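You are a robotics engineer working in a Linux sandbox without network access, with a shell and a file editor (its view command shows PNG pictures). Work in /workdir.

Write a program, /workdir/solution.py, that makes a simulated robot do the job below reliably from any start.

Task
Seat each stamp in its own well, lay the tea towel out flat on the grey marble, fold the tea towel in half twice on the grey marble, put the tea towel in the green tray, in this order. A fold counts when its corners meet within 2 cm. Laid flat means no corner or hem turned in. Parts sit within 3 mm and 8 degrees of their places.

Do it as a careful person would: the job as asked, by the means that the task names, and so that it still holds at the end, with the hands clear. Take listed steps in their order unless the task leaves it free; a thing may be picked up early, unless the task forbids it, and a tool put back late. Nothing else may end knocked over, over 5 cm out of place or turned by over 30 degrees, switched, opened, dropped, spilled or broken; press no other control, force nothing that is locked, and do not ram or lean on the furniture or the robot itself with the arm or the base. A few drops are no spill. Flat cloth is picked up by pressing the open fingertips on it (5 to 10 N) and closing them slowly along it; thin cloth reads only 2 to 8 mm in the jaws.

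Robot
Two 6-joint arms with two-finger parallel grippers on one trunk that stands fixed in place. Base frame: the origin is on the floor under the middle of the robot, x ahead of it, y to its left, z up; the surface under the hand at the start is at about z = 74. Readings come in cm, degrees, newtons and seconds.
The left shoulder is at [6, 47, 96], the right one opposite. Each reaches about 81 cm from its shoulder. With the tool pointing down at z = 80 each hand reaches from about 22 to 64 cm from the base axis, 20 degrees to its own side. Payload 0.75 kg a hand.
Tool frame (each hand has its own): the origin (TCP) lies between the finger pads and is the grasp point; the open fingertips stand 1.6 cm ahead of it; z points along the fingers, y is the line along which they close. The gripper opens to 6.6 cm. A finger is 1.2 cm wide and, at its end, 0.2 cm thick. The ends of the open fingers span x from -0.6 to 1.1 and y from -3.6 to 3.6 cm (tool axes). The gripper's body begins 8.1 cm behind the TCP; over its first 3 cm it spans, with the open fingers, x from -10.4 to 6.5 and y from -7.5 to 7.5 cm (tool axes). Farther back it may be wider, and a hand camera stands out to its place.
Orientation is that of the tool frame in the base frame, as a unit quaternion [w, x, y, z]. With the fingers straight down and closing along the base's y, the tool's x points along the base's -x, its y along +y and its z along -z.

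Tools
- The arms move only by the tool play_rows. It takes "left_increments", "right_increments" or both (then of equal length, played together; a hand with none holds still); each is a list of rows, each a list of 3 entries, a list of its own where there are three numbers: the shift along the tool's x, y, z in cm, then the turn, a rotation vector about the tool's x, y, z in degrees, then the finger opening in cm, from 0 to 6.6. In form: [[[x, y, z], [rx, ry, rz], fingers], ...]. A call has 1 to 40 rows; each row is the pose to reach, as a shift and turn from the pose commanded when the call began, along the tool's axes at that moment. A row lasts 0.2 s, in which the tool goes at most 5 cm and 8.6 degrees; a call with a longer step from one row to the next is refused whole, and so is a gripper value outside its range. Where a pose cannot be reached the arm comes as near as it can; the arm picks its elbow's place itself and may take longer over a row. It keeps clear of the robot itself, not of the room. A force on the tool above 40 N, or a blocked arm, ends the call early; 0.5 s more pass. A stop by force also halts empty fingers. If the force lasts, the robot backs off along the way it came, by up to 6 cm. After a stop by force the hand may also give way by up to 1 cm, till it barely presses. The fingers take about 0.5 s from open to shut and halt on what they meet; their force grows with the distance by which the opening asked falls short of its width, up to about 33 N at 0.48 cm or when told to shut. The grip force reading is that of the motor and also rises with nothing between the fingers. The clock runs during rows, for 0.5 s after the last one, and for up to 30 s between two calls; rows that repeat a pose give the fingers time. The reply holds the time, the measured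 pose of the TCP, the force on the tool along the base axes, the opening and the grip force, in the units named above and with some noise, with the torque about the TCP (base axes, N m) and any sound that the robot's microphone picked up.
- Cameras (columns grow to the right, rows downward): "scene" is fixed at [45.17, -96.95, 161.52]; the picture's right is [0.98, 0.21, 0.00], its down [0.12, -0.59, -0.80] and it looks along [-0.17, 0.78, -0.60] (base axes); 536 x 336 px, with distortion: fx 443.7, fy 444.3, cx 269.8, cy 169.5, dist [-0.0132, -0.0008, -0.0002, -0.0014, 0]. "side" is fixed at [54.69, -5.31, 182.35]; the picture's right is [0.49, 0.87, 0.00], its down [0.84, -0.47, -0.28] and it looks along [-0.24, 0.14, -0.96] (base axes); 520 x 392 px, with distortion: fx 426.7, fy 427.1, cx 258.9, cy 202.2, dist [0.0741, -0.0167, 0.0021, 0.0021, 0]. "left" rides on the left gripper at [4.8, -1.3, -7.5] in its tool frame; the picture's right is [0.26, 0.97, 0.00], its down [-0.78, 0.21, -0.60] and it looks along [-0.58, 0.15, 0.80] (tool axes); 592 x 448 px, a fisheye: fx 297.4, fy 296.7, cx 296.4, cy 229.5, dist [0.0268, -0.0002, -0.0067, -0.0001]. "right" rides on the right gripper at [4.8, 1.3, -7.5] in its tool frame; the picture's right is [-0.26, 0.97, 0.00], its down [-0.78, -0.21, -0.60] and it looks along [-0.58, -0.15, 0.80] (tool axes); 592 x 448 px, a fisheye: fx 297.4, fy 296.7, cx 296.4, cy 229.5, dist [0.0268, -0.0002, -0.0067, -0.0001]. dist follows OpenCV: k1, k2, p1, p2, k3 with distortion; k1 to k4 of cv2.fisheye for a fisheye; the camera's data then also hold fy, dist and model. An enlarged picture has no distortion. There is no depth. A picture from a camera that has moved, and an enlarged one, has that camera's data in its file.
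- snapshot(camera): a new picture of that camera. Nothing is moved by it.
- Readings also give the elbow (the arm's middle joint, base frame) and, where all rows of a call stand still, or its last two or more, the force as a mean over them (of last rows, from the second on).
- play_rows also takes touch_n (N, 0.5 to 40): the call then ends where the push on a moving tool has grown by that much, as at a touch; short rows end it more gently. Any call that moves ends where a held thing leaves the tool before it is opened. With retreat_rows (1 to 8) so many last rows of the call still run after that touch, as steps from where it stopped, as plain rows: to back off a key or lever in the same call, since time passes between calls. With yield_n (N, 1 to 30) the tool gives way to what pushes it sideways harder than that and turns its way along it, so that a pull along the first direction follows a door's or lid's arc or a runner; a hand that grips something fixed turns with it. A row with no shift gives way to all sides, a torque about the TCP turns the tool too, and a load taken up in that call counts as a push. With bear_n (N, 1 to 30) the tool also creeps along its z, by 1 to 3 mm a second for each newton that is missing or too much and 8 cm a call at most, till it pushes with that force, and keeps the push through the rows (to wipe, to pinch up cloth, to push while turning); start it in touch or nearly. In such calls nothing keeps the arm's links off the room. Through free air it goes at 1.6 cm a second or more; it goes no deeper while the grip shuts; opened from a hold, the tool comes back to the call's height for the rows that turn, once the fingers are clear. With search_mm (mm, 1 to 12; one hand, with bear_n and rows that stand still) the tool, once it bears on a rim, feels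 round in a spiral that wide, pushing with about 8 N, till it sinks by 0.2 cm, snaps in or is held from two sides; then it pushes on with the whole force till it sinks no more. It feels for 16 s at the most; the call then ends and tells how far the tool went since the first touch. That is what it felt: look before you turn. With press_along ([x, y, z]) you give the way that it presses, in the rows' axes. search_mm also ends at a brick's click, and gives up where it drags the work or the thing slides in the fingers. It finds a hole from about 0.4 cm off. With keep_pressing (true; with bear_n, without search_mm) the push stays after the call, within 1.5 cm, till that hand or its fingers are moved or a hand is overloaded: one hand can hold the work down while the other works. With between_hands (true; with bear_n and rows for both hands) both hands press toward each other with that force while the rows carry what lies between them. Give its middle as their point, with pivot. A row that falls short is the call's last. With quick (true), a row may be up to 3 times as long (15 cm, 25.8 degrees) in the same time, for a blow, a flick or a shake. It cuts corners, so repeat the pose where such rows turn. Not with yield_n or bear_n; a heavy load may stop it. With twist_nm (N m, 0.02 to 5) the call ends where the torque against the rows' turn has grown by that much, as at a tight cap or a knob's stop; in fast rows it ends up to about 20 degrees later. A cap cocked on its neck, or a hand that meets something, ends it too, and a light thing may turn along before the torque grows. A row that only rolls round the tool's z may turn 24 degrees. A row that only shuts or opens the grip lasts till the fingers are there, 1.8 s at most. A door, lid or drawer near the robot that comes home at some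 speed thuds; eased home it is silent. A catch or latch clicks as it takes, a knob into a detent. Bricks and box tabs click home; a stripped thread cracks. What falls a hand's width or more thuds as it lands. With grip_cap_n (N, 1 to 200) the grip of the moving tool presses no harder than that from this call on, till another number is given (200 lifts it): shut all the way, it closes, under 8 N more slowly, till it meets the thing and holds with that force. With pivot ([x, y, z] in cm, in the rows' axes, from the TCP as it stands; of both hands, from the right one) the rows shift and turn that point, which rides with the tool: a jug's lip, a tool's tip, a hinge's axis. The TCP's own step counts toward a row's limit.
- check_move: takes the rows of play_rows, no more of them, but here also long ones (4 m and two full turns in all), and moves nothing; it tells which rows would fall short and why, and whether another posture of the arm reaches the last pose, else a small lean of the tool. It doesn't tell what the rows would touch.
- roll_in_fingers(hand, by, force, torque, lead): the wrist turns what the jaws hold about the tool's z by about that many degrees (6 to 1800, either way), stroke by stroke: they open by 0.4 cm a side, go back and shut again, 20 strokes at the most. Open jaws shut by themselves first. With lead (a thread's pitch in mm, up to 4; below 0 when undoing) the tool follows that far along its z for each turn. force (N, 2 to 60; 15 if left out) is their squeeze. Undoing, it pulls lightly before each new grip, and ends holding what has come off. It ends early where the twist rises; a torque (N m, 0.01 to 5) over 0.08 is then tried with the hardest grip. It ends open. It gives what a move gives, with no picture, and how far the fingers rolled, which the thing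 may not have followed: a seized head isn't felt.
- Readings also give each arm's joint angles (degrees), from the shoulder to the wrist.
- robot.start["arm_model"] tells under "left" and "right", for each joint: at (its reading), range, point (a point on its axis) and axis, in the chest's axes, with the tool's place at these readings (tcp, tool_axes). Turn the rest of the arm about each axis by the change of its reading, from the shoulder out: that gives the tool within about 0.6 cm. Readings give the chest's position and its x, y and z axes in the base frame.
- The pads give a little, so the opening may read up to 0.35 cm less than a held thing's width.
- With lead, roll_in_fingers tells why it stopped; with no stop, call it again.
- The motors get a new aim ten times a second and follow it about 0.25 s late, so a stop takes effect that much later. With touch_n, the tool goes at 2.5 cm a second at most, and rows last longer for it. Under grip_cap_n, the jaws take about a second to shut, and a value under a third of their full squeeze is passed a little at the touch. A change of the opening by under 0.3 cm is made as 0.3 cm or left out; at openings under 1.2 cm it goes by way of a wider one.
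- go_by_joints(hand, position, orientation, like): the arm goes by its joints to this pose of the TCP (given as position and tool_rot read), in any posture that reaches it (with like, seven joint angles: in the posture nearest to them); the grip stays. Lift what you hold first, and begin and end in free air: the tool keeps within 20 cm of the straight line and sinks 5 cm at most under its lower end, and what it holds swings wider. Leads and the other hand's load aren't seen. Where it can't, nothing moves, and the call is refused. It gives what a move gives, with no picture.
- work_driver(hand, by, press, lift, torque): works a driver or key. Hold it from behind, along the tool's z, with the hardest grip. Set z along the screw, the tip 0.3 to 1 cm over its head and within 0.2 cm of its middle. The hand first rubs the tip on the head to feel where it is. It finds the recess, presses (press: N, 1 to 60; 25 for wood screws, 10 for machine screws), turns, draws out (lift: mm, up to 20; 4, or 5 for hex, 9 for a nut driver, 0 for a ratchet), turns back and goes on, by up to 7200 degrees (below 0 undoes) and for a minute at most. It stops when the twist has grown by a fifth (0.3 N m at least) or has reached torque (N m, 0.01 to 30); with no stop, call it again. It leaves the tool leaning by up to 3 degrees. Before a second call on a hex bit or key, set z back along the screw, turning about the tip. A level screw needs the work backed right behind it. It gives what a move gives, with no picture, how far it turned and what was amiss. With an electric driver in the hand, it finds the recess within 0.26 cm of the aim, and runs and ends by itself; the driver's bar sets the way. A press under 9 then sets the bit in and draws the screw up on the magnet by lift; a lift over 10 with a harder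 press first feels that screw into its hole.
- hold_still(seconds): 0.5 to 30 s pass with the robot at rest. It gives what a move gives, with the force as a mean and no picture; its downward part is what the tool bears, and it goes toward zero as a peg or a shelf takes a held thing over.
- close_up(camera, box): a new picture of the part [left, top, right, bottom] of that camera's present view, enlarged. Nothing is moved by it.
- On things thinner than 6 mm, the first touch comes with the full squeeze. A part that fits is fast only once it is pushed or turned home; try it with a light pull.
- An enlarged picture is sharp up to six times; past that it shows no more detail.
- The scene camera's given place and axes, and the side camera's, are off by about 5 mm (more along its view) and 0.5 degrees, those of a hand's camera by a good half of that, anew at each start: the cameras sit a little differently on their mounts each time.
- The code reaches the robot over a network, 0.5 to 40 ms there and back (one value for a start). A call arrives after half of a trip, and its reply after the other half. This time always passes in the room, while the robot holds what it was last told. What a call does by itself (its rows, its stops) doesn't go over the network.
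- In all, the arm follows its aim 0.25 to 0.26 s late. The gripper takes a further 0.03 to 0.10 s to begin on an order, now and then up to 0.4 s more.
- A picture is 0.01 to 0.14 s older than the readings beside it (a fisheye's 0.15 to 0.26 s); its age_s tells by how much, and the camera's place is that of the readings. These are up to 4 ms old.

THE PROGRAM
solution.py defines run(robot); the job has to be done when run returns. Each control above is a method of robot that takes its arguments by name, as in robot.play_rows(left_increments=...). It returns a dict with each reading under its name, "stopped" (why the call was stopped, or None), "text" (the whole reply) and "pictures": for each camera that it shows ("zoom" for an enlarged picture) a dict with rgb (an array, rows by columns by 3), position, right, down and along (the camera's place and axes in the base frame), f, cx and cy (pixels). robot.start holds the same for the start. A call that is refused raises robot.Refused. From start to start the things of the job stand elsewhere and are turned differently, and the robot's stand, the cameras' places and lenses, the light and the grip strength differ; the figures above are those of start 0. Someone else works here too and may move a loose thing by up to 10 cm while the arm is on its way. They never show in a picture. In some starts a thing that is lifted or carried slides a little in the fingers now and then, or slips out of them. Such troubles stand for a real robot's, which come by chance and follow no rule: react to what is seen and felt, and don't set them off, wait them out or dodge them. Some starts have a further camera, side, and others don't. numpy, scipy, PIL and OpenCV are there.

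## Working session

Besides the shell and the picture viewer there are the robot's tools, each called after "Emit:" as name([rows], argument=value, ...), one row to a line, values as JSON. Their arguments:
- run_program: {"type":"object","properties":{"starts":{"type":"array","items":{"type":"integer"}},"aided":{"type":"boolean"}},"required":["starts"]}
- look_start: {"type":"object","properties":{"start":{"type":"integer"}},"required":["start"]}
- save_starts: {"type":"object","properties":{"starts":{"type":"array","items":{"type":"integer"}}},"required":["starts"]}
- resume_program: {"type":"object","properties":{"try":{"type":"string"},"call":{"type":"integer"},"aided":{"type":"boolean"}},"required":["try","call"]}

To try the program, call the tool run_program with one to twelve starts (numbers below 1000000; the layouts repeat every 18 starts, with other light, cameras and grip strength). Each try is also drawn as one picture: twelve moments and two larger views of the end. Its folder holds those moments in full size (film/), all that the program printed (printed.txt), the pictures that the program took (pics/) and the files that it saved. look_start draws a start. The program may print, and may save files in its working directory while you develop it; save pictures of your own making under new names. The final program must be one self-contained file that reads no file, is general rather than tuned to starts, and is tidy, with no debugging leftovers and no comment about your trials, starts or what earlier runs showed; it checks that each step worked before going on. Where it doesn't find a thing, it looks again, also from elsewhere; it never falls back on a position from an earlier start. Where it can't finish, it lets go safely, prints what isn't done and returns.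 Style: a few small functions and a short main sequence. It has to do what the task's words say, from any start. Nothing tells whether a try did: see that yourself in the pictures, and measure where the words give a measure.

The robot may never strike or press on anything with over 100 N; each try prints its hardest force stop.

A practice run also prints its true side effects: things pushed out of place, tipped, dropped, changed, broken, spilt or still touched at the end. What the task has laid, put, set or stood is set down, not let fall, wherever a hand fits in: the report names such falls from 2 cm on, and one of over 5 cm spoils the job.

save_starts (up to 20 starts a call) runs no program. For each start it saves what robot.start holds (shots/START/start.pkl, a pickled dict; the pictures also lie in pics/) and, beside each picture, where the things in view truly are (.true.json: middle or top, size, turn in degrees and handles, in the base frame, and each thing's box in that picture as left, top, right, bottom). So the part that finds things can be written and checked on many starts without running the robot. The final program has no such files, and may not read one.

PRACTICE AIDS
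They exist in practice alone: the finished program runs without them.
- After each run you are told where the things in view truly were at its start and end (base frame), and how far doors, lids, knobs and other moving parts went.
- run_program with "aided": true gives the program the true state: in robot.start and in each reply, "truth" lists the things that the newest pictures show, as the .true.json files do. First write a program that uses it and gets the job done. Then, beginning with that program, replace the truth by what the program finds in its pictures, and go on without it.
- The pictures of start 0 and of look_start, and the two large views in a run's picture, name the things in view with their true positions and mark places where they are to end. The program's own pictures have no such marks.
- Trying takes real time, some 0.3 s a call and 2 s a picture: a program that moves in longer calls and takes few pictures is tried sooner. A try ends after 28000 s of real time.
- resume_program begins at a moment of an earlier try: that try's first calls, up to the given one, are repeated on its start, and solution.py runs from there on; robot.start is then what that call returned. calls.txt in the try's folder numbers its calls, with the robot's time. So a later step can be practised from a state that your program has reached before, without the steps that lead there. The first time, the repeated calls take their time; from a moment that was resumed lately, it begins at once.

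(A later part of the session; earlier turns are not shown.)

```bash
cd /workdir; ls; wc -l dev/src/*; cat dev/src/a_core.py
```

```text
dev
locks
mont.py
pics
runs
shots
solution.py
start0
  427 dev/src/a_core.py
  154 dev/src/b_stampsee.py
  214 dev/src/c_stamps.py
  151 dev/src/d_clothsee.py
  438 dev/src/e_cloth.py
  199 dev/src/f_fold.py
   40 dev/src/g_run.py
 1623 total
"""Seat the biscuit stamps, then spread, fold and put away the tea towel.

Lengths are in cm, angles in degrees, and places in the robot's base frame.
"""
import itertools
from collections import namedtuple

import cv2
import numpy as np
from scipy import ndimage
from scipy.optimize import least_squares, minimize
from scipy.spatial.transform import Rotation as Rot

TABLE = 74.0
HANDS = ("left", "right")
OTHER = {"left": "right", "right": "left"}
SIGN = {"left": -1, "right": 1}
SHOULDER = {"left": np.array([6.0, 47, 96]), "right": np.array([6.0, -47, 96])}
UPPER_ARM, FOREARM, HAND, CRANK = 30.58, 30.0, 19.97, 11.25
LIMITS = np.array([[-175, 175], [-104, 70], [CRANK + 26, 178], [-175, 175], [-105, 126], [-175, 175]])
FINGERTIP = 1.65
OPEN = 6.6


class Trouble(Exception):
    """A step did not work out."""


# ---------------------------------------------------------------- geometry

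def vec(*values):
    return np.array(values, float)


def unit(v):
    return np.asarray(v, float) / max(np.linalg.norm(v), 1e-9)


def norm(v):
    return np.linalg.norm(v, axis=-1)


def wrap(angle, period=360):
    return (angle + period / 2) % period - period / 2


def bearing(v):
    return np.degrees(np.arctan2(v[1], v[0]))


def way(angle):
    return vec(np.cos(np.radians(angle)), np.sin(np.radians(angle)))


def at(point, z):
    return vec(point[0], point[1], z)


def rz(angle):
    return Rot.from_rotvec([0, 0, np.radians(angle)])


def ry(angle):
    return Rot.from_rotvec([0, np.radians(angle), 0])


def tool(yaw, lean=0, toward=None):
    """Fingers down with the camera looking along yaw, then tipped by lean to point toward a bearing."""
    toward = yaw if toward is None else toward
    return rz(toward) * ry(-lean) * rz(yaw - toward) * ry(180)


def heading(hand, point):
    return bearing(np.asarray(point)[:2] - SHOULDER[hand][:2])


def forward(hand, q):
    """Pose of the tool for six joint angles."""
    s = SIGN[hand]
    base = rz(s * q[0])
    fore = base * ry(q[1] + q[2])
    turn = fore * rz(s * q[3]) * ry(q[4]) * rz(s * q[5])
    elbow = SHOULDER[hand] + (base * ry(q[1] + CRANK)).apply([0, 0, UPPER_ARM])
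    return elbow + fore.apply([0, 0, FOREARM]) + turn.apply([0, 0, HAND]), turn


def inverse(hand, point, turn, near=None):
    """Joint angles for a pose of the tool, with the wrist as near to a given posture as it can be."""
    s = SIGN[hand]
    wrist = point - turn.apply([0, 0, HAND]) - SHOULDER[hand]
    span, swing = norm(wrist), bearing(wrist)
    tip = np.degrees(np.arctan2(norm(wrist[:2]), wrist[2]))
    inner, outer = (np.degrees(np.arccos(np.clip((a * a + span * span - b * b) / (2 * a * span), -1, 1)))
                    for a, b in ((UPPER_ARM, FOREARM), (FOREARM, UPPER_ARM)))
    rest = (rz(swing) * ry(tip + outer)).inv() * turn
    along = rest.apply([0, 0, 1])
    roll, bend = bearing(along), np.degrees(np.arccos(np.clip(along[2], -1, 1)))
    postures = []
    for r, b in ((roll, bend), (wrap(roll + 180), -bend)):
        spin = bearing(((rz(r) * ry(b)).inv() * rest).apply([1, 0, 0]))
        postures.append(vec(s * swing, tip - inner - CRANK, inner + outer + CRANK, s * r, b, s * spin))
    return min(postures, key=lambda q: abs(q[3]) if near is None else np.abs(q - near)[3:].sum())


def room(hand, point, turn):
    """How many degrees the tightest joint has left at this pose."""
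    q = inverse(hand, point, turn)
    return min((q - LIMITS[:, 0]).min(), (LIMITS[:, 1] - q).min())


def upright(hand, point, yaw=None, least=0):
    """The most upright turn of the tool with which the hand reaches the point."""
    toward = heading(hand, point)
    turns = [tool(toward if yaw is None else yaw, lean, toward) for lean in np.arange(least, 120, 2)]
    return next((turn for turn in turns if room(hand, point, turn) >= 5), turns[0])


def droop(q, sense):
    """How far short of their commands friction and weight leave joints that last moved in this sense."""
    levers = np.sin(np.radians([q[1] + CRANK, q[1] + q[2], q[1] + q[2] + q[4]]))
    rising = vec(-0.16, 0.7 * levers[0] - 0.2, -0.15, -0.06, -0.15, -0.22)
    falling = vec(0.16, 0.25 + levers @ [1.65, 1.2, 0.3], 0.75, 0.06, 0.3, 0.22)
    return (rising + falling + sense * (rising - falling)) / 2


# ---------------------------------------------------------------- the robot

class Arms:
    """The robot, driven by the true poses of its tools rather than by the motors' readings."""

    def __init__(self, robot):
        self.robot, self.read = robot, dict(robot.start)
        self.error = {h: np.zeros(12) for h in HANDS}
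        self.grip = {h: OPEN for h in HANDS}
        self.sense = {h: np.zeros(6) for h in HANDS}
        self.sent, self.aim, self.moving = {}, {}, False
        for hand in HANDS:
            self.forget_aim(hand)

    def motor_pose(self, hand):
        w, x, y, z = self.read[hand + "_tool_rot"]
        return vec(*self.read[hand + "_position"]), Rot.from_quat([x, y, z, w])

    def motor_joints(self, hand):
        return inverse(hand, *self.motor_pose(hand), np.delete(self.read[hand + "_joint angles"], 2))

    def joints(self, hand):
        return self.motor_joints(hand) + self.error[hand][:6]

    def pose(self, hand):
        return forward(hand, self.joints(hand))

    def goal(self, hand):
        return forward(hand, self.aim[hand])

    def gap(self, hand):
        return self.read[hand + "_finger_gap"]

    def forget_aim(self, hand):
        """The robot has dropped its command for the place where the hand now is."""
        self.sent[hand], self.aim[hand] = self.motor_joints(hand), self.joints(hand)

    def recover_aim(self, hand):
        """Tell the robot's present command from where the hand hangs after a move through free air."""
        self.aim[hand] = self.joints(hand)
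        self.sent[hand] = self.motor_joints(hand) - droop(self.aim[hand], self.sense[hand])

    def call(self, control, **arguments):
        reply = getattr(self.robot, control)(**arguments)
        self.read.update(reply)
        self.moving = control != "hold_still"
        return reply

    def wait(self, seconds=0.5):
        self.call("hold_still", seconds=seconds)

    def command(self, hand, q, before):
        """Motor angles that bring the joints from before to q."""
        change = q - before
        self.sense[hand] = np.where(np.abs(change) > 0.02, np.sign(change), self.sense[hand])
        return q - self.error[hand][:6] - droop(q, self.sense[hand])

    def send(self, rows, **options):
        """Play rows of motor angles and opening. False if the robot stopped early."""
        table = {h: np.vstack([np.r_[self.sent[h], self.grip[h]], rows[h]]) for h in rows}
        parts, pace = 1, 3 if options.get("quick") else 1
        for hand, t in table.items():
            poses = [forward(hand, q) for q in t]
            steps = [max(norm(b[0] - a[0]) / 4.4, np.degrees((a[1].inv() * b[1]).magnitude()) / 7.6) for a, b in zip(poses, poses[1:])]
            parts = np.maximum(parts, np.maximum(steps, np.abs(np.diff(t, axis=0)).max(1) / 15) / pace)
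        ticks = np.r_[0, np.cumsum(np.ceil(parts))]
        for first in np.arange(0, ticks[-1], 40):
            now = np.arange(first + 1, min(first + 40, ticks[-1]) + 1)
            increments = {}
            for hand, t in table.items():
                origin, axes = forward(hand, self.sent[hand])
                increments[hand + "_increments"] = played = []
                for row in np.transpose([np.interp(now, ticks, column) for column in t.T]):
                    point, turn = forward(hand, row)
                    played.append([axes.inv().apply(point - origin).tolist(),
                                   np.degrees((axes.inv() * turn).as_rotvec()).tolist(), float(np.clip(row[6], 0, OPEN))])
                self.sent[hand], self.grip[hand] = row[:6], row[6]
            reply = self.call("play_rows", **increments, **options)
            cut = bool(reply["stopped"]) or "out of reach" in reply["text"]
            if cut or "bear_n" in options:
                for hand in rows:
                    self.forget_aim(hand)
            if cut:
                return False
        return True

    def follow(self, paths, step=2.5, **options):
        """Take the hands together along straight lines through (point, turn, opening); None keeps a value."""
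        last = {h: (*self.goal(h), self.grip[h]) for h in paths}
        rows = {h: [] for h in paths}
        for stage in zip(*paths.values()):
            ends = {h: [old if new is None else new for new, old in zip(stop, last[h])] for h, stop in zip(paths, stage)}
            swings = {h: (last[h][1].inv() * ends[h][1]).as_rotvec() for h in paths}
            count = int(np.ceil(max(max(norm(ends[h][0] - last[h][0]) / step, np.degrees(norm(swings[h])) / max(7, 1.6 * step), 0.5)
                                    for h in paths)))
            for hand, share in itertools.product(paths, np.arange(1, count + 1) / count):
                (p0, turn, g0), (p1, _, g1) = last[hand], ends[hand]
                q = inverse(hand, p0 + share * (p1 - p0), turn * Rot.from_rotvec(share * swings[hand]), self.aim[hand])
                rows[hand].append(np.r_[self.command(hand, q, self.aim[hand]), g0 + share * (g1 - g0)])
                self.aim[hand] = q
            last = ends
        return self.send(rows, **options)

    def move(self, hand, point=None, turn=None, grip=None, **options):
        return self.follow({hand: [(point, turn, grip)]}, **options)

    def shift(self, hand, by, **options):
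        return self.move(hand, self.goal(hand)[0] + by, **options)

    def fingers(self, hand, *openings, **options):
        return self.send({hand: [np.r_[self.sent[hand], g] for g in openings]}, **options)

    def jump(self, hand, point, turn):
        """Go through free air by the joints, which also changes the arm's posture where needed."""
        q = inverse(hand, point, turn)
        motors = self.command(hand, q, self.joints(hand))
        position, axes = forward(hand, motors)
        try:
            reply = self.call("go_by_joints", hand=hand, position=position.tolist(),
                              orientation=np.roll(axes.as_quat(), 1).tolist(), like=np.insert(motors, 2, 0).tolist())
        except self.robot.Refused:
            return self.move(hand, point, turn)
        self.sent[hand], self.aim[hand] = motors, q
        if reply["stopped"]:
            self.forget_aim(hand)
        return not reply["stopped"]

    def sink(self, hand, point, give=0.55):
        """Go down to a point in stages. False if the hand is held up on the way."""
        start = self.goal(hand)[0]
        stages = max(1, int(np.ceil(norm(point - start) / 1.8)))
        for share in np.arange(1, stages + 1) / stages:
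            if not self.move(hand, start + share * (point - start), step=0.7) or self.pose(hand)[0][2] > self.goal(hand)[0][2] + give:
                return False
        return True

    def lower_onto(self, hand, point, turn, within=0.05, tries=3):
        """Come down to a point from just above it, anew and corrected until the hand is really there."""
        aim, back = point, at(0.6 * way(heading(hand, point) + 135), 1.6)
        for _ in range(tries):
            if not self.follow({hand: [(aim + back, turn, None), (aim + back / 3, None, None), (aim, None, None)]}, step=0.9):
                return False
            miss = point - self.pose(hand)[0]
            if norm(miss * [1, 1, 0.2]) < within:
                break
            aim = aim + 0.8 * miss
        return True

    def park(self, hand):
        point = vec(26, -58 * SIGN[hand], 104)
        self.jump(hand, point, upright(hand, point))

    def look(self, hand, around=None):
        """A picture from a hand's camera, with its true place; enlarged to the given points, if any."""
        if self.moving:
            self.wait()
        if around is None:
            picture = self.robot.snapshot(camera=hand)["pictures"][hand]
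        else:
            spots = project(self.camera(hand), around)
            size = vec(*self.robot.start["pictures"][hand]["rgb"].shape[1::-1])
            box = np.r_[np.clip(spots.min(0), 0, size - 40), np.clip(spots.max(0), 40, size)]
            picture = self.robot.close_up(camera=hand, box=box.tolist())["pictures"]["zoom"]
        return corrected(dict(picture, rgb=brightened(picture["rgb"])), hand, self.motor_joints(hand), self.error[hand])

    def camera(self, hand):
        """Where the hand's camera now is, without taking a picture."""
        first = Arms(self.robot).motor_pose(hand)
        picture = carried(self.robot.start["pictures"][hand], first, self.motor_pose(hand))
        return corrected(picture, hand, self.motor_joints(hand), self.error[hand])


# ---------------------------------------------------------------- cameras

def brightened(rgb):
    """The picture as it is, or smoothed and scaled up if the camera gave it far too little light."""
    level = np.percentile(rgb, 75)
    return rgb if level > 70 else np.uint8(np.minimum(cv2.GaussianBlur(np.float32(rgb), (0, 0), 1) * 160 / max(level, 1), 255))


def carried(camera, old, new):
    """The camera after the frame that it rides on has gone from one pose to another."""
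    turn = new[1] * old[1].inv()
    axes = {name: turn.apply(vec(*camera[name])) for name in ("right", "down", "along")}
    return dict(camera, position=new[0] + turn.apply(camera["position"] - old[0]), **axes)


def corrected(camera, hand, q, error):
    """A hand camera's true place, given the errors of the six joints and of its mount."""
    point, turn = forward(hand, q + error[:6])
    true = point + turn.apply(error[6:9]), turn * Rot.from_rotvec(np.radians(error[9:]))
    return carried(camera, forward(hand, q), true)


def project(camera, points):
    """Pixels at which points show."""
    offset = np.asarray(points, float) - camera["position"]
    x, y, z = (offset @ camera[name] for name in ("right", "down", "along"))
    k = camera.get("dist")
    if camera.get("model") == "fisheye":
        r = np.hypot(x, y) + 1e-9
        t = np.minimum(np.arctan2(r, z), 1.4)
        bent = t * np.polyval([*k[::-1], 1], t * t) / r
        u, v = x * bent, y * bent
    else:
        u, v = x / np.maximum(z, 1e-3), y / np.maximum(z, 1e-3)
        if k is not None:
            r2 = np.minimum(u * u + v * v, 1)
            g = np.polyval([k[4], k[1], k[0], 1], r2)
            u, v = u * g + 2 * k[2] * u * v + k[3] * (r2 + 2 * u * u), v * g + k[2] * (r2 + 2 * v * v) + 2 * k[3] * u * v
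    return np.stack([camera["f"] * u + camera["cx"], camera.get("fy", camera["f"]) * v + camera["cy"]], -1)


def grid(low, high, z, scale):
    """Points of a level plane: rows run along x and columns along y, scale to the cm."""
    x, y = np.meshgrid(np.arange(low[0], high[0], 1 / scale), np.arange(low[1], high[1], 1 / scale), indexing="ij")
    return np.dstack([x, y, np.full_like(x, z)])


def redraw(camera, points):
    """The colours that the picture shows at a grid of points; black outside of it."""
    spots = project(camera, points).astype(np.float32)
    return cv2.remap(np.asarray(camera["rgb"]), spots[..., 0], spots[..., 1], cv2.INTER_LINEAR)


def blueness(rgb):
    return np.log((rgb[..., 2] + 8.0) / (rgb[..., 0] + 8.0))


# ---------------------------------------------------------------- calibration

CALIBRATION_VIEWS = [(32, 4, 93, 0, 0), (42, 10, 94, 85, 0), (50, 5, 96, 0, 30),
                     (44, 9, 90, -85, 10), (36, 12, 101, 40, 0), (46, 0, 92, -40, 20)]


def table_marks(picture):
    """Distinct spots in the grain of the worktop: their places and their looks."""
    centre = picture["position"]
    points = grid(centre - 30, centre + 30, TABLE, 8)
    rgb = redraw(picture, points)
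    grey = np.log(rgb.mean(2, dtype=np.float32) + 10)
    grain = np.uint8(np.clip(128 + 700 * (cv2.GaussianBlur(grey, (0, 0), 1) - cv2.GaussianBlur(grey, (0, 0), 10)), 0, 255))
    plain = (rgb.min(2) > 40) & (np.abs(blueness(rgb)) < 0.7) & (norm((points - centre)[..., :2]) < 1.7 * (centre[2] - TABLE))
    sift = cv2.SIFT_create(1500, contrastThreshold=0.015)
    found = sift.detect(grain, cv2.erode(np.uint8(plain), np.ones((13, 13))))
    marks, looks = sift.compute(grain, [cv2.KeyPoint(*spot, size, 0, 0, octave)
                                        for spot, size, octave in {(m.pt, m.size, m.octave) for m in found}])
    return points[0, 0] + np.reshape([[m.pt[1] / 8, m.pt[0] / 8, 0] for m in marks], (-1, 3)), looks


def same_marks(first, second):
    """Places of the marks that two pictures share."""
    (here, a), (there, b) = first, second
    if min(len(here), len(there)) < 5:
        return here[:0], there[:0]
    unlike = (a * a).sum(1)[:, None] + (b * b).sum(1) - 2 * a @ b.T
    unlike[norm(here[:, None] - there) > 7] = 1e9
    best, two = unlike.argmin(1), np.partition(unlike, 1, axis=1)
    sure = (two[:, 0] < 0.55 * two[:, 1]) & (two[:, 1] < 1e9) & (unlike.argmin(0)[best] == np.arange(len(best)))
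    return here[sure], there[best[sure]]


def fit_errors(views):
    """Joint and mount errors of both arms that make all views agree, and how many marks then do."""
    pairs = [(i, j, *same_marks(views[i][3], views[j][3])) for i, j in itertools.combinations(range(len(views)), 2)]
    spread = np.tile([1.5, 1, 1, 4, 2, 4] + [0.3] * 6, 2)

    def misses(errors):
        seen = [(picture, corrected(picture, hand, q, errors.reshape(2, 12)[HANDS.index(hand)])) for hand, q, picture, _ in views]
        turns = [np.linalg.solve(*([c["right"], c["down"], c["along"]] for c in pair)) for pair in seen]

        def on_table(i, marks):
            rays, eye = (marks - seen[i][0]["position"]) @ turns[i], seen[i][1]["position"]
            return eye[:2] + rays[:, :2] * (TABLE - eye[2]) / rays[:, 2:]
        return np.vstack([on_table(i, a) - on_table(j, b) for i, j, a, b in pairs])

    errors = np.zeros(24)
    for tolerance in (3, 1.5, 0.7, 0.3, 0.15, 0.1, 0.1):
        trust = 1 / np.sqrt(1 + (norm(misses(errors)) / tolerance) ** 2)[:, None]
        errors = least_squares(lambda e: np.r_[(trust * misses(e)).ravel(), 0.3 * e / spread], errors, max_nfev=3).x
    return errors.reshape(2, 12), int((norm(misses(errors)) < 0.25).sum())


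def calibrate(arms):
    """Learn how the tools truly stand, from views of the worktop in varied postures."""
    views = []
    arms.park("right")
    for extra in (0, 8):
        for hand in HANDS:
            for x, y, z, spin, lean in CALIBRATION_VIEWS:
                point = vec(x, -SIGN[hand] * (y + extra) + 8, z + extra / 2)
                arms.jump(hand, point, upright(hand, point, heading(hand, point) + spin, lean))
                picture = arms.look(hand)
                views.append((hand, arms.motor_joints(hand), picture, table_marks(picture)))
            arms.park(hand)
        errors, agreeing = fit_errors(views)
        if agreeing > 300:
            arms.error = dict(zip(HANDS, errors))
            for hand in HANDS:
                arms.aim[hand] = arms.joints(hand)
            return [corrected(picture, hand, q, arms.error[hand]) for hand, q, picture, _ in views]
    raise Trouble("the hand cameras could not be calibrated")
```

```bash
cd /workdir; cat dev/src/e_cloth.py
```

```text
# ---------------------------------------------------------------- handling cloth

TIPS = vec(0.25, 0, FINGERTIP)
INWARD = {"left": -90, "right": 90}
INSET = 1.2
OVER_BODY = 11
BLUE_LENGTH = LENGTH - WHITE_STRIPE
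SPAN = BLUE_LENGTH - 2 * INSET


def box(middle, half):
    return np.array([at(middle + np.multiply(half, signs), TABLE) for signs in itertools.product((-1, 0, 1), repeat=2)])


def out_of_view(arms, hand, pose, points):
    """By how many pixels points would lie outside of the picture or behind the fingertips, with the tool at this pose."""
    camera = carried(arms.camera(hand), arms.pose(hand), pose)
    tips = project(camera, pose[0] + pose[1].apply([[1.1, -3.3, FINGERTIP], [1.1, 3.3, FINGERTIP]]))
    spots = project(camera, points)
    return max(0, -3 * spots.min(), (spots[:, 1] - np.polyval(np.polyfit(*tips.T, 1), spots[:, 0])).max())


def overlook(arms, hand, points, yaw=0):
    """A picture of these points, from as low and as nearly overhead as will show them best."""
    centre, yaw, views = points.mean(0)[:2], yaw + 15 * SIGN[hand], []
    for height, back in itertools.product(range(87, 130, 5), range(-2, 24, 3)):
        place = at(centre - back * way(yaw) - max(height - 93, 0) / 2.5 * way(heading(hand, centre)), height)
        turn = upright(hand, place, yaw)
        if room(hand, place, turn) >= 5 and place[0] > 10:
            views.append((out_of_view(arms, hand, (place, turn), points), place, turn))
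            if views[-1][0] == 0:
                break
    if not views:
        raise Trouble("there is no place to look from")
    arms.fingers(hand, OPEN)
    arms.jump(hand, *min(views, key=lambda view: view[0])[1:])
    return arms.look(hand, points)


def find_tray(arms, near):
    for offset in ((0, 0), (0, 0), (0, 14), (0, -16), (0, -32)):
        seen = see_tray(overlook(arms, "left", box(near + offset, TRAY / 2 + 3), -90))
        if seen and np.abs(seen[1] - TRAY).max() < 1.5:
            return seen[0], seen[2]
        near = seen[0] if seen else near
    raise Trouble("the green tray was not found")


class Site:
    """Where the marble and the tray are, and the stretch of marble that the tray leaves free."""

    def __init__(self, arms):
        arms.park("right")
        sightings = []
        for y in (15, 30, 0, -15):
            sightings.append(see_marble(overlook(arms, "left", box(vec(41, y), MARBLE / 2 + 2))))
            self.marble, contrast = max(sightings, key=lambda seen: seen[1])
            if contrast > 0.12:
                break
        self.tray, self.tray_turn = find_tray(arms, self.marble + [0, 32])
        self.edge = self.marble[0] - MARBLE[0] / 2 - 2
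        self.low = self.marble[1] - MARBLE[1] / 2
        rim = placed(box(vec(0, 0), TRAY / 2 - [1, 0]), np.r_[self.tray, 0, self.tray_turn, 0, 0])[:, 1].min()
        self.middle = min(self.low + LENGTH / 2 + 1.3, (self.low + rim) / 2)

    def off_tray(self, places):
        """How far outside of the tray's rim places are."""
        return (np.abs((places - self.tray) @ np.transpose([way(self.tray_turn), way(self.tray_turn + 90)])) - TRAY / 2).max(-1)

    def is_open(self, spot):
        """Whether the fingers can come down on the worktop here."""
        return spot[0] > self.edge + 5.6 and spot[1] > self.low + 0.3 and self.off_tray(spot) > 1


def survey(arms, site, beyond=0.5):
    """The towel as it lies on the marble, and up to some cm beyond that on the board."""
    if not holds_cloth(arms, "right"):
        arms.park("right")
    pictures = [overlook(arms, "left", box(site.marble + [side * 10.5, -beyond / 2], (10.5, (MARBLE[1] + beyond) / 2 + 1))) for side in (-1, 1)]
    return Towel(pictures, site.marble - MARBLE / 2 - [6, beyond], site.marble + MARBLE / 2 + 6)


def tips_at(hand, point, yaw=None, lean=0):
    """The stop of a path that has the fingertips at a point."""
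    turn = upright(hand, point + [0, 0, FINGERTIP], yaw, lean)
    return point - turn.apply(TIPS), turn, None


def tips_of(pose):
    return pose[0] + pose[1].apply(TIPS)


def yaw_of(turn):
    """The yaw that a tool would have if it were set upright."""
    x, y, _, _ = turn.as_quat()
    return wrap(2 * np.degrees(np.arctan2(-x, y)))


def lean_of(turn):
    return np.degrees(np.arccos(min(-turn.apply([0, 0, 1])[2], 1)))


def carry(arms, paths, step=2.0, **options):
    """Follow paths with cloth in the hands."""
    if not arms.follow(paths, step, **options):
        raise Trouble("the arms were held up")
    if not all(holds_cloth(arms, hand) for hand in paths):
        raise Trouble("the towel slipped out of the fingers")


def holds_cloth(arms, hand):
    return arms.grip[hand] == 0 and arms.gap(hand) > 0.07


def pinch_turn(hand, spot, yaw, towards, least=0, most=40):
    """The most upright turn, leaning toward one of these bearings, with which the fingertips reach a spot."""
    turns = (tool(yaw, lean, toward) for lean in np.arange(least, most + 1, 2) for toward in towards)
    return next((turn for turn in turns if room(hand, at(spot, TABLE) - turn.apply(TIPS), turn) >= 4), None)


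def come_down(arms, hand, spot, turn, width, astride=0):
    """Bring the open fingertips just over a spot. Unless they are to stand astride something so many cm high,
    they come down shut and open at the bottom, which pushes overhanging folds aside."""
    point = at(spot - 0.3 * way(heading(hand, spot)), TABLE + 0.6 + astride) - turn.apply(TIPS)
    over = point + [0, 0, 5]
    high = at(over, max(arms.goal(hand)[0][2], over[2]))
    coming = turn if room(hand, high, turn) >= 3 else upright(hand, high, yaw_of(turn))
    arms.follow({hand: [(high, coming, width if astride else 0.6), (over, turn, None)]})
    if not arms.sink(hand, point, 1.3 + astride):
        raise Trouble("the fingers met something beside the towel")
    arms.fingers(hand, width, width)


def levelled(arms, hand):
    """Motor angles that roll the hand until its fingertips stand equally low."""
    point, turn = arms.motor_pose(hand)
    return inverse(hand, point, turn * Rot.from_rotvec([arms.pose(hand)[1].apply([0, 1, 0])[2], 0, 0]), arms.sent[hand])


def pinch(arms, hands, force, wait=5):
    """Press the open fingertips evenly on the cloth, and close them along it."""
    press = dict(bear_n=force, press_along=unit(sum(arms.goal(hand)[1].inv().apply([0, 0, -1]) for hand in hands)).tolist())
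    arms.send({hand: [np.r_[arms.sent[hand], arms.grip[hand]]] * wait for hand in hands}, **press)
    for _ in range(3):
        if all(abs(arms.pose(hand)[1].apply([0, 1, 0])[2]) < 0.003 for hand in hands):
            break
        arms.send({hand: [np.r_[levelled(arms, hand), arms.grip[hand]]] * 2 for hand in hands}, **press)
    HOOK[0]("pressed")
    for _ in range(3):
        if arms.send({hand: [np.r_[arms.sent[hand], share * arms.gap(hand)] for share in (0.67, 0.33, 0, 0)] for hand in hands}, **press):
            break
    arms.grip.update(dict.fromkeys(hands, 0))


def lift(arms, hands, by=3):
    """Raise the pinched cloth a little. False if a hand comes up empty."""
    arms.follow({hand: [(arms.goal(hand)[0] + [0, 0, by], None, None)] for hand in hands}, step=1)
    for hand in HANDS:
        arms.recover_aim(hand)
    return all(holds_cloth(arms, hand) for hand in hands)


def pick_up(arms, hand, spot, turn, width, astride=0):
    """Pinch the cloth at a spot and lift it. False if the hand comes up empty."""
    come_down(arms, hand, spot, turn, width, astride)
    pinch(arms, [hand], min(2 * width, 10), 5 + round(4 * astride))
    return lift(arms, [hand])


def slide(arms, hand, spot, shift):
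    """Press on the towel with shut fingers, and draw it a little way along."""
    start, stop = at(spot, TABLE - 0.2), at(spot + shift, TABLE - 0.2)
    arms.park(OTHER[hand])
    arms.fingers(hand, 0)
    arms.jump(hand, *tips_at(hand, start + [0, 0, 10])[:2])
    arms.follow({hand: [tips_at(hand, point) for point in (start + [0, 0, 2], start, stop, stop + [0, 0, 3])]}, step=1.2)
    arms.follow({hand: [(*tips_at(hand, stop + [0, 0, 12])[:2], OPEN)]})


def let_go(arms, *hands, ahead=(0, 0)):
    """Open the fingers and draw them off the cloth, over the edge that they held."""
    def stop(hand, by, lean):
        return tips_at(hand, tips_of(arms.goal(hand)) + by, yaw_of(arms.goal(hand)[1]), lean)[:2]
    arms.follow({hand: [(None, None, 2.0)] * 3 + [(*stop(hand, at(ahead, 1.2), lean_of(arms.goal(hand)[1])), None)] for hand in hands}, step=0.8)
    arms.follow({hand: [(*stop(hand, vec(0, -3 * SIGN[hand], 8), 10), OPEN)] for hand in hands})


def set_down(arms, site):
    """Lower whatever the hands still hold onto the marble, and open them."""
    holding = [hand for hand in HANDS if holds_cloth(arms, hand)]
    for hand in HANDS:
        if hand not in holding:
            arms.follow({hand: [(None, None, 3.0), (at(arms.goal(hand)[0], max(arms.goal(hand)[0][2], 88)), None, OPEN)]})
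            arms.park(hand)
    if holding:
        places = {"left": vec(38, site.middle + 8), "right": vec(34, site.low + 10)}
        arms.follow({hand: [tips_at(hand, at(places[hand], z), INWARD[hand]) for z in (100, TABLE + 5)] for hand in holding})
        let_go(arms, *holding)


# ---------------------------------------------------------------- spreading the towel

def long_hem_grip(corner, width):
    """Spot and yaw for fingers that close across the long hem at a corner."""
    return corner.place + INSET * corner.along + (width / 2 - 0.5) * corner.across, bearing(corner.along)


def short_hem_grip(corner, width):
    """The same across the short hem, which needs only a narrow strip to lie free."""
    return corner.place + (width / 2 - 0.7) * corner.along + 0.95 * corner.across, bearing(corner.across) - 10


def reach_for(site, hand, spot, yaw):
    """Spot and turn for a pinch; None if that is out of reach."""
    yaw = heading(hand, spot) + np.clip(wrap(yaw - heading(hand, spot)), -167, 167)
    turn = pinch_turn(hand, spot, yaw, [yaw, yaw + 180])
    return (spot, turn) if turn is not None and site.is_open(spot) else None


def take_corner(arms, site, hand, near, reach, suits, grip=long_hem_grip):
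    """Pick up the best corner that a close look shows within some cm of a place; gives it, or None."""
    for width in (3.4, 4.2, 5.0):
        for _ in range(3):
            picture = view_from_above(arms, hand, near, 89 + reach / 2, 0, box(near, reach + 6))
            corners = [c for c in Towel([picture], near - reach - 8, near + reach + 8).corners()
                       if c.score > 0.4 and norm(c.place - near) < reach and suits(c) and reach_for(site, hand, *grip(c, width))]
            if not corners:
                return None
            corner, centred = corners[0], norm(corners[0].place - near) < 4
            near, reach = corner.place, 5
            if centred:
                break
        if pick_up(arms, hand, *reach_for(site, hand, *grip(corner, width)), width) and arms.gap(hand) > 0.135:
            return corner
        arms.fingers(hand, OPEN)
    return None


def take_first_corner(arms, site, towel):
    """Pick the towel up with the left hand by a corner from which the short hem runs to the left of the long one."""
    def suits(corner):
        return corner.score > 0.5 and corner.sense > 0
    heaped = len(towel.places) < 0.35 * LENGTH * WIDTH * SCALE ** 2
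    leads = [(1.1 if heaped else 0.6, towel.outline[site.off_tray(towel.outline).argmax()])]
    leads += [corner[:2] for corner in towel.corners() if suits(corner)]
    places = [place for _, place in sorted(leads, key=lambda lead: -lead[0]) if norm(place - SHOULDER["left"][:2]) < 70][:3]
    return any(take_corner(arms, site, "left", place, 7, suits, short_hem_grip) for place in places)


def take_fold(arms, site, towel, hand, nearness):
    """Pinch the heaped towel as near to something as the hand can."""
    for spot in sorted(towel.inner(), key=nearness)[:300]:
        grip = site.off_tray(spot) > 3 and reach_for(site, hand, spot, heading(hand, spot))
        if grip:
            arms.jump(hand, *tips_at(hand, at(spot, TABLE + 14))[:2])
            return pick_up(arms, hand, *grip, 5.5, astride=1.4)
    return False


def pull_off_tray(arms, site, towel):
    """Hold the tray back with the left hand while the right hand draws the towel off its rim."""
    def distance(spot):
        return norm(spot - SHOULDER["right"][:2])
    spot = min(towel.inner(), key=distance)
    if distance(spot) > 65:
        slide(arms, "left", spot, (62 - distance(spot)) * way(heading("right", spot)))
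        towel = survey(arms, site)
    arms.park("left")
    if not take_fold(arms, site, towel, "right", distance):
        raise Trouble("the towel could not be drawn off the tray")
    wall = at(site.tray + (TRAY[1] / 2 - 2.2) * way(site.tray_turn + 90), TRAY_FLOOR)
    arms.jump("left", *tips_at("left", wall + [0, 0, 10], site.tray_turn - 90)[:2])
    arms.follow({"left": [tips_at("left", wall + [0, 0, z], site.tray_turn - 90) for z in (3, 0.3)]}, step=1.2)
    arms.follow({"right": [tips_at("right", vec(site.edge + x, site.low + y, TABLE + 6)) for x, y in ((13, 5), (11, -14))]}, step=1.5)
    HOOK[0]("pulled")
    arms.shift("left", vec(0, 0, 12))
    site.tray, site.tray_turn = find_tray(arms, site.tray)
    arms.park("left")
    carry(arms, {"right": [tips_at("right", vec(site.edge + x, site.low + y, TABLE + z)) for x, y, z in ((10, -4, 14), (18, 14, 12), (22, 9, 2))]})
    let_go(arms, "right")


def trail(arms, site, spin=-42):
    """The left hand lets the towel hang, and draws its lower end up over the worktop's edge; gives about where that end lies."""
    start = vec(site.edge - 2.5, np.clip(site.low + 3, -8, -2))
    here, turn = arms.goal("left")
    before = wrap(yaw_of(turn) - heading("left", here))

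    def held(place, z, share=1):
        return tips_at("left", at(place, TABLE + z), heading("left", place) + before + share * (spin - before))
    arms.park("right")
    rise = [held(here, z, 0) for z in (22, 40) if TABLE + z > here[2]]
    carry(arms, {"left": rise + [held(start + [out, 0], 54, share) for out, share in ((12, 0), (5, 0.5), (0, 1))]}, step=3)
    arms.wait(1)
    carry(arms, {"left": [held(start + offset, z) for offset, z in (((0, 0), 45), ((12, 5.6), 42), ((34.5, 28), 31))]})
    return start + [13, 10]


def shake_out(arms, site, towel):
    """Lift the heap straight up by any fold, and lay it down trailing, which brings out a corner."""
    if not take_fold(arms, site, towel, "left", site.off_tray):
        raise Trouble("the towel could not be picked up")
    trail(arms, site, 0)
    carry(arms, {"left": [tips_at("left", vec(48, site.middle + 6, TABLE + 4), INWARD["left"])]})
    let_go(arms, "left")


def take_tip(arms, site, near):
    """The right hand pinches the towel a little inside of the tip that trails farthest behind the left hand."""
    for width in (3.4, 4.4, 5.4):
        picture = view_from_above(arms, "right", near, 95, 0, box(near, 19))
        towel = Towel([picture], np.maximum(near - 21, [0, site.low - 0.5]), near + 21)
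        near = towel.outline[norm(towel.outline - arms.goal("left")[0][:2]).argmax()]
        inward = unit(towel.places[norm(towel.places - near) < 8].mean(0) - near)
        grips = (reach_for(site, "right", spot, heading("right", spot)) for spot in near + np.outer((4.6, 6, 7.5), inward))
        grip = next(filter(None, grips), None)
        if grip and pick_up(arms, "right", *grip, width, astride=0.3):
            return
        arms.fingers("right", OPEN)
    raise Trouble("the trailing tip of the towel was not caught")


def stretch(arms, right, most, yaws):
    """Hang the towel between the hands and part them until it is taut; gives their distance then."""
    def apart(pose):
        return norm(tips_of(pose("left")) - tips_of(pose("right")))

    def halfway(hand):
        point, turn = arms.goal(hand)
        return tips_at(hand, at((point + ends[hand]) / 2, TABLE + 24), yaws[hand] + wrap(yaw_of(turn) - yaws[hand]) / 2)
    first = np.clip(apart(arms.pose) - 1, 26, most - 5)
    ends = {"right": right, "left": right + [0, first, 0]}
    carry(arms, {hand: [halfway(hand), tips_at(hand, ends[hand], yaws[hand])] for hand in HANDS})
    lags = []
    for span in np.linspace(first, most, int((most - first) / 1.4) + 2)[1:]:
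        carry(arms, {"left": [tips_at("left", right + [0, span, 0], yaws["left"])], "right": [(None, None, None)]})
        lags.append(span - apart(arms.pose))
        if lags[-1] > min(lags) + 0.8:
            break
    return apart(arms.pose)


def over_edge(depth, reach):
    """Distances from the worktop's edge, and heights, that draw cloth hanging so deep up over that edge."""
    return [(4, depth + 3), (-4, depth + 2), (-4, max(depth - 3.5, OVER_BODY)), (3, max(depth - 6, OVER_BODY)), (reach - 10, 4.4), (reach, 1.4)]


def carry_edge(arms, site, right, span, path, yaws, line=90, **options):
    """Take what is stretched between the hands along distances from the worktop's edge, heights and perhaps leans."""
    def stop(hand, x, z, lean=0):
        place = vec(site.edge + x, right) + span * way(line) * (hand == "left")
        return tips_at(hand, at(place, TABLE + max(z, 3.6 * (site.off_tray(place) < 2))), yaws[hand], lean)
    carry(arms, {hand: [stop(hand, *stage) for stage in path] for hand in HANDS}, **options)


def take_long_edge(arms, site):
    """Lay the towel down double along a diagonal; the left hand keeps its corner, and the right takes the tip of the upper flap.
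    False, with both hands empty, if that tip is not the other end of the long edge."""
    def suits(corner):
        chord = kept - corner.place
        return corner.score > 0.48 and corner.sense < 0 and 36 < norm(chord) < 46 and corner.along @ unit(chord) > 0.8
    take_tip(arms, site, trail(arms, site))
    right, yaws = site.low + 3, {"left": -60, "right": 90}
    span = stretch(arms, vec(site.edge + 8, right, TABLE + 33), 45.5, yaws) - 0.6
    carry_edge(arms, site, right, span, over_edge(23.5, 33.5), yaws)
    let_go(arms, "right")
    kept = tips_of(arms.goal("left"))[:2]
    near = kept + 42 * way(-122)
    towel = Towel([overlook(arms, "right", box(near + [9, 6], 16), 30)], np.maximum(near - 12, [0, site.low - 0.5]), near + 28)
    tip = next(filter(suits, towel.corners()), None)
    on_top = tip and abs(towel.stripe_way(kept - [6, 24], tip.across, 5) @ tip.across) > 0.8
    if on_top and take_corner(arms, site, "right", tip.place, 5, suits):
        return True
    let_go(arms, "left")
    return False


def long_edge(site, towel):
    """Two corners with a whole long edge between them, if the hands can reach them."""
    corners = [corner for corner in towel.corners() if corner.score > 0.6]
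    edges = []
    for left, right in itertools.permutations(corners, 2):
        edge, chord = {"right": right, "left": left}, left.place - right.place
        if (abs(norm(chord) - BLUE_LENGTH) < 2.5 and chord[1] > 20 and min(right.along @ unit(chord), -left.along @ unit(chord)) > 0.9
                and right.sense != left.sense and all(reach_for(site, hand, *long_hem_grip(edge[hand], 3.4)) for hand in HANDS)):
            edges.append(edge)
    return max(edges, key=lambda edge: min(corner.score for corner in edge.values()), default=None)


def lay_flat(arms, site, outward, yaws):
    """Lay the towel down by the long edge that the hands hold, with the same face up as where they took it.
    Toward the robot that takes a brisk pull, so that the lower hem trails when it lands."""
    right = site.middle - LENGTH / 2 + INSET
    span = stretch(arms, vec(site.edge + (8 if outward else 30), right, TABLE + 33), SPAN + 0.3, yaws) - 0.6
    if outward:
        carry_edge(arms, site, right, span, over_edge(26.5, 35), yaws)
    else:
        carry_edge(arms, site, right + 1.4, span, [(41, 33, 52)], yaws, step=1.2)
        arms.wait(1.5)
        carry_edge(arms, site, right + 1.4, span, [(35, 30, 42), (28.5, 25.5, 32), (22, 18, 20), (15.5, 9.5, 8)], yaws, step=14, quick=True)
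        carry_edge(arms, site, site.low + 1.4, span, [(9.0, 1.5)], yaws, line=91.8)
    let_go(arms, *HANDS, ahead=(2 if outward else -1.5, 0))


def open_further(arms, site, towel):
    """Do what brings the towel nearer to lying flat."""
    edge = long_edge(site, towel)
    if edge:
        if not all(take_corner(arms, site, hand, corner.place, 4, lambda seen: seen.sense == corner.sense) for hand, corner in edge.items()):
            raise Trouble("the corners of the towel were not caught")
        lay_flat(arms, site, edge["right"].sense > 0, INWARD)
    elif not take_first_corner(arms, site, towel):
        shake_out(arms, site, towel)
    elif take_long_edge(arms, site):
        lay_flat(arms, site, False, {"left": -10, "right": 90})


def spread(arms, site):
    """Lay the towel out flat; gives how it then lies."""
    on_tray = True
    for attempt in range(ROUNDS[0] + 1):
        towel = survey(arms, site)
        if towel.misfit(BLUE_LENGTH, WIDTH) < 1.5 + 0.1 * attempt:
            return towel
        if attempt == ROUNDS[0]:
            raise Trouble("the towel could not be laid flat")
        try:
            on_tray = on_tray and site.off_tray(towel.places).min() < -0.5
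            (pull_off_tray if on_tray else open_further)(arms, site, towel)
        except Trouble as trouble:
            print(f"{trouble}; starting anew")
            set_down(arms, site)


ROUNDS = [2]
FORCE = [10]
BIAS = [0.3]
HOOK = [lambda *tag: None]
```

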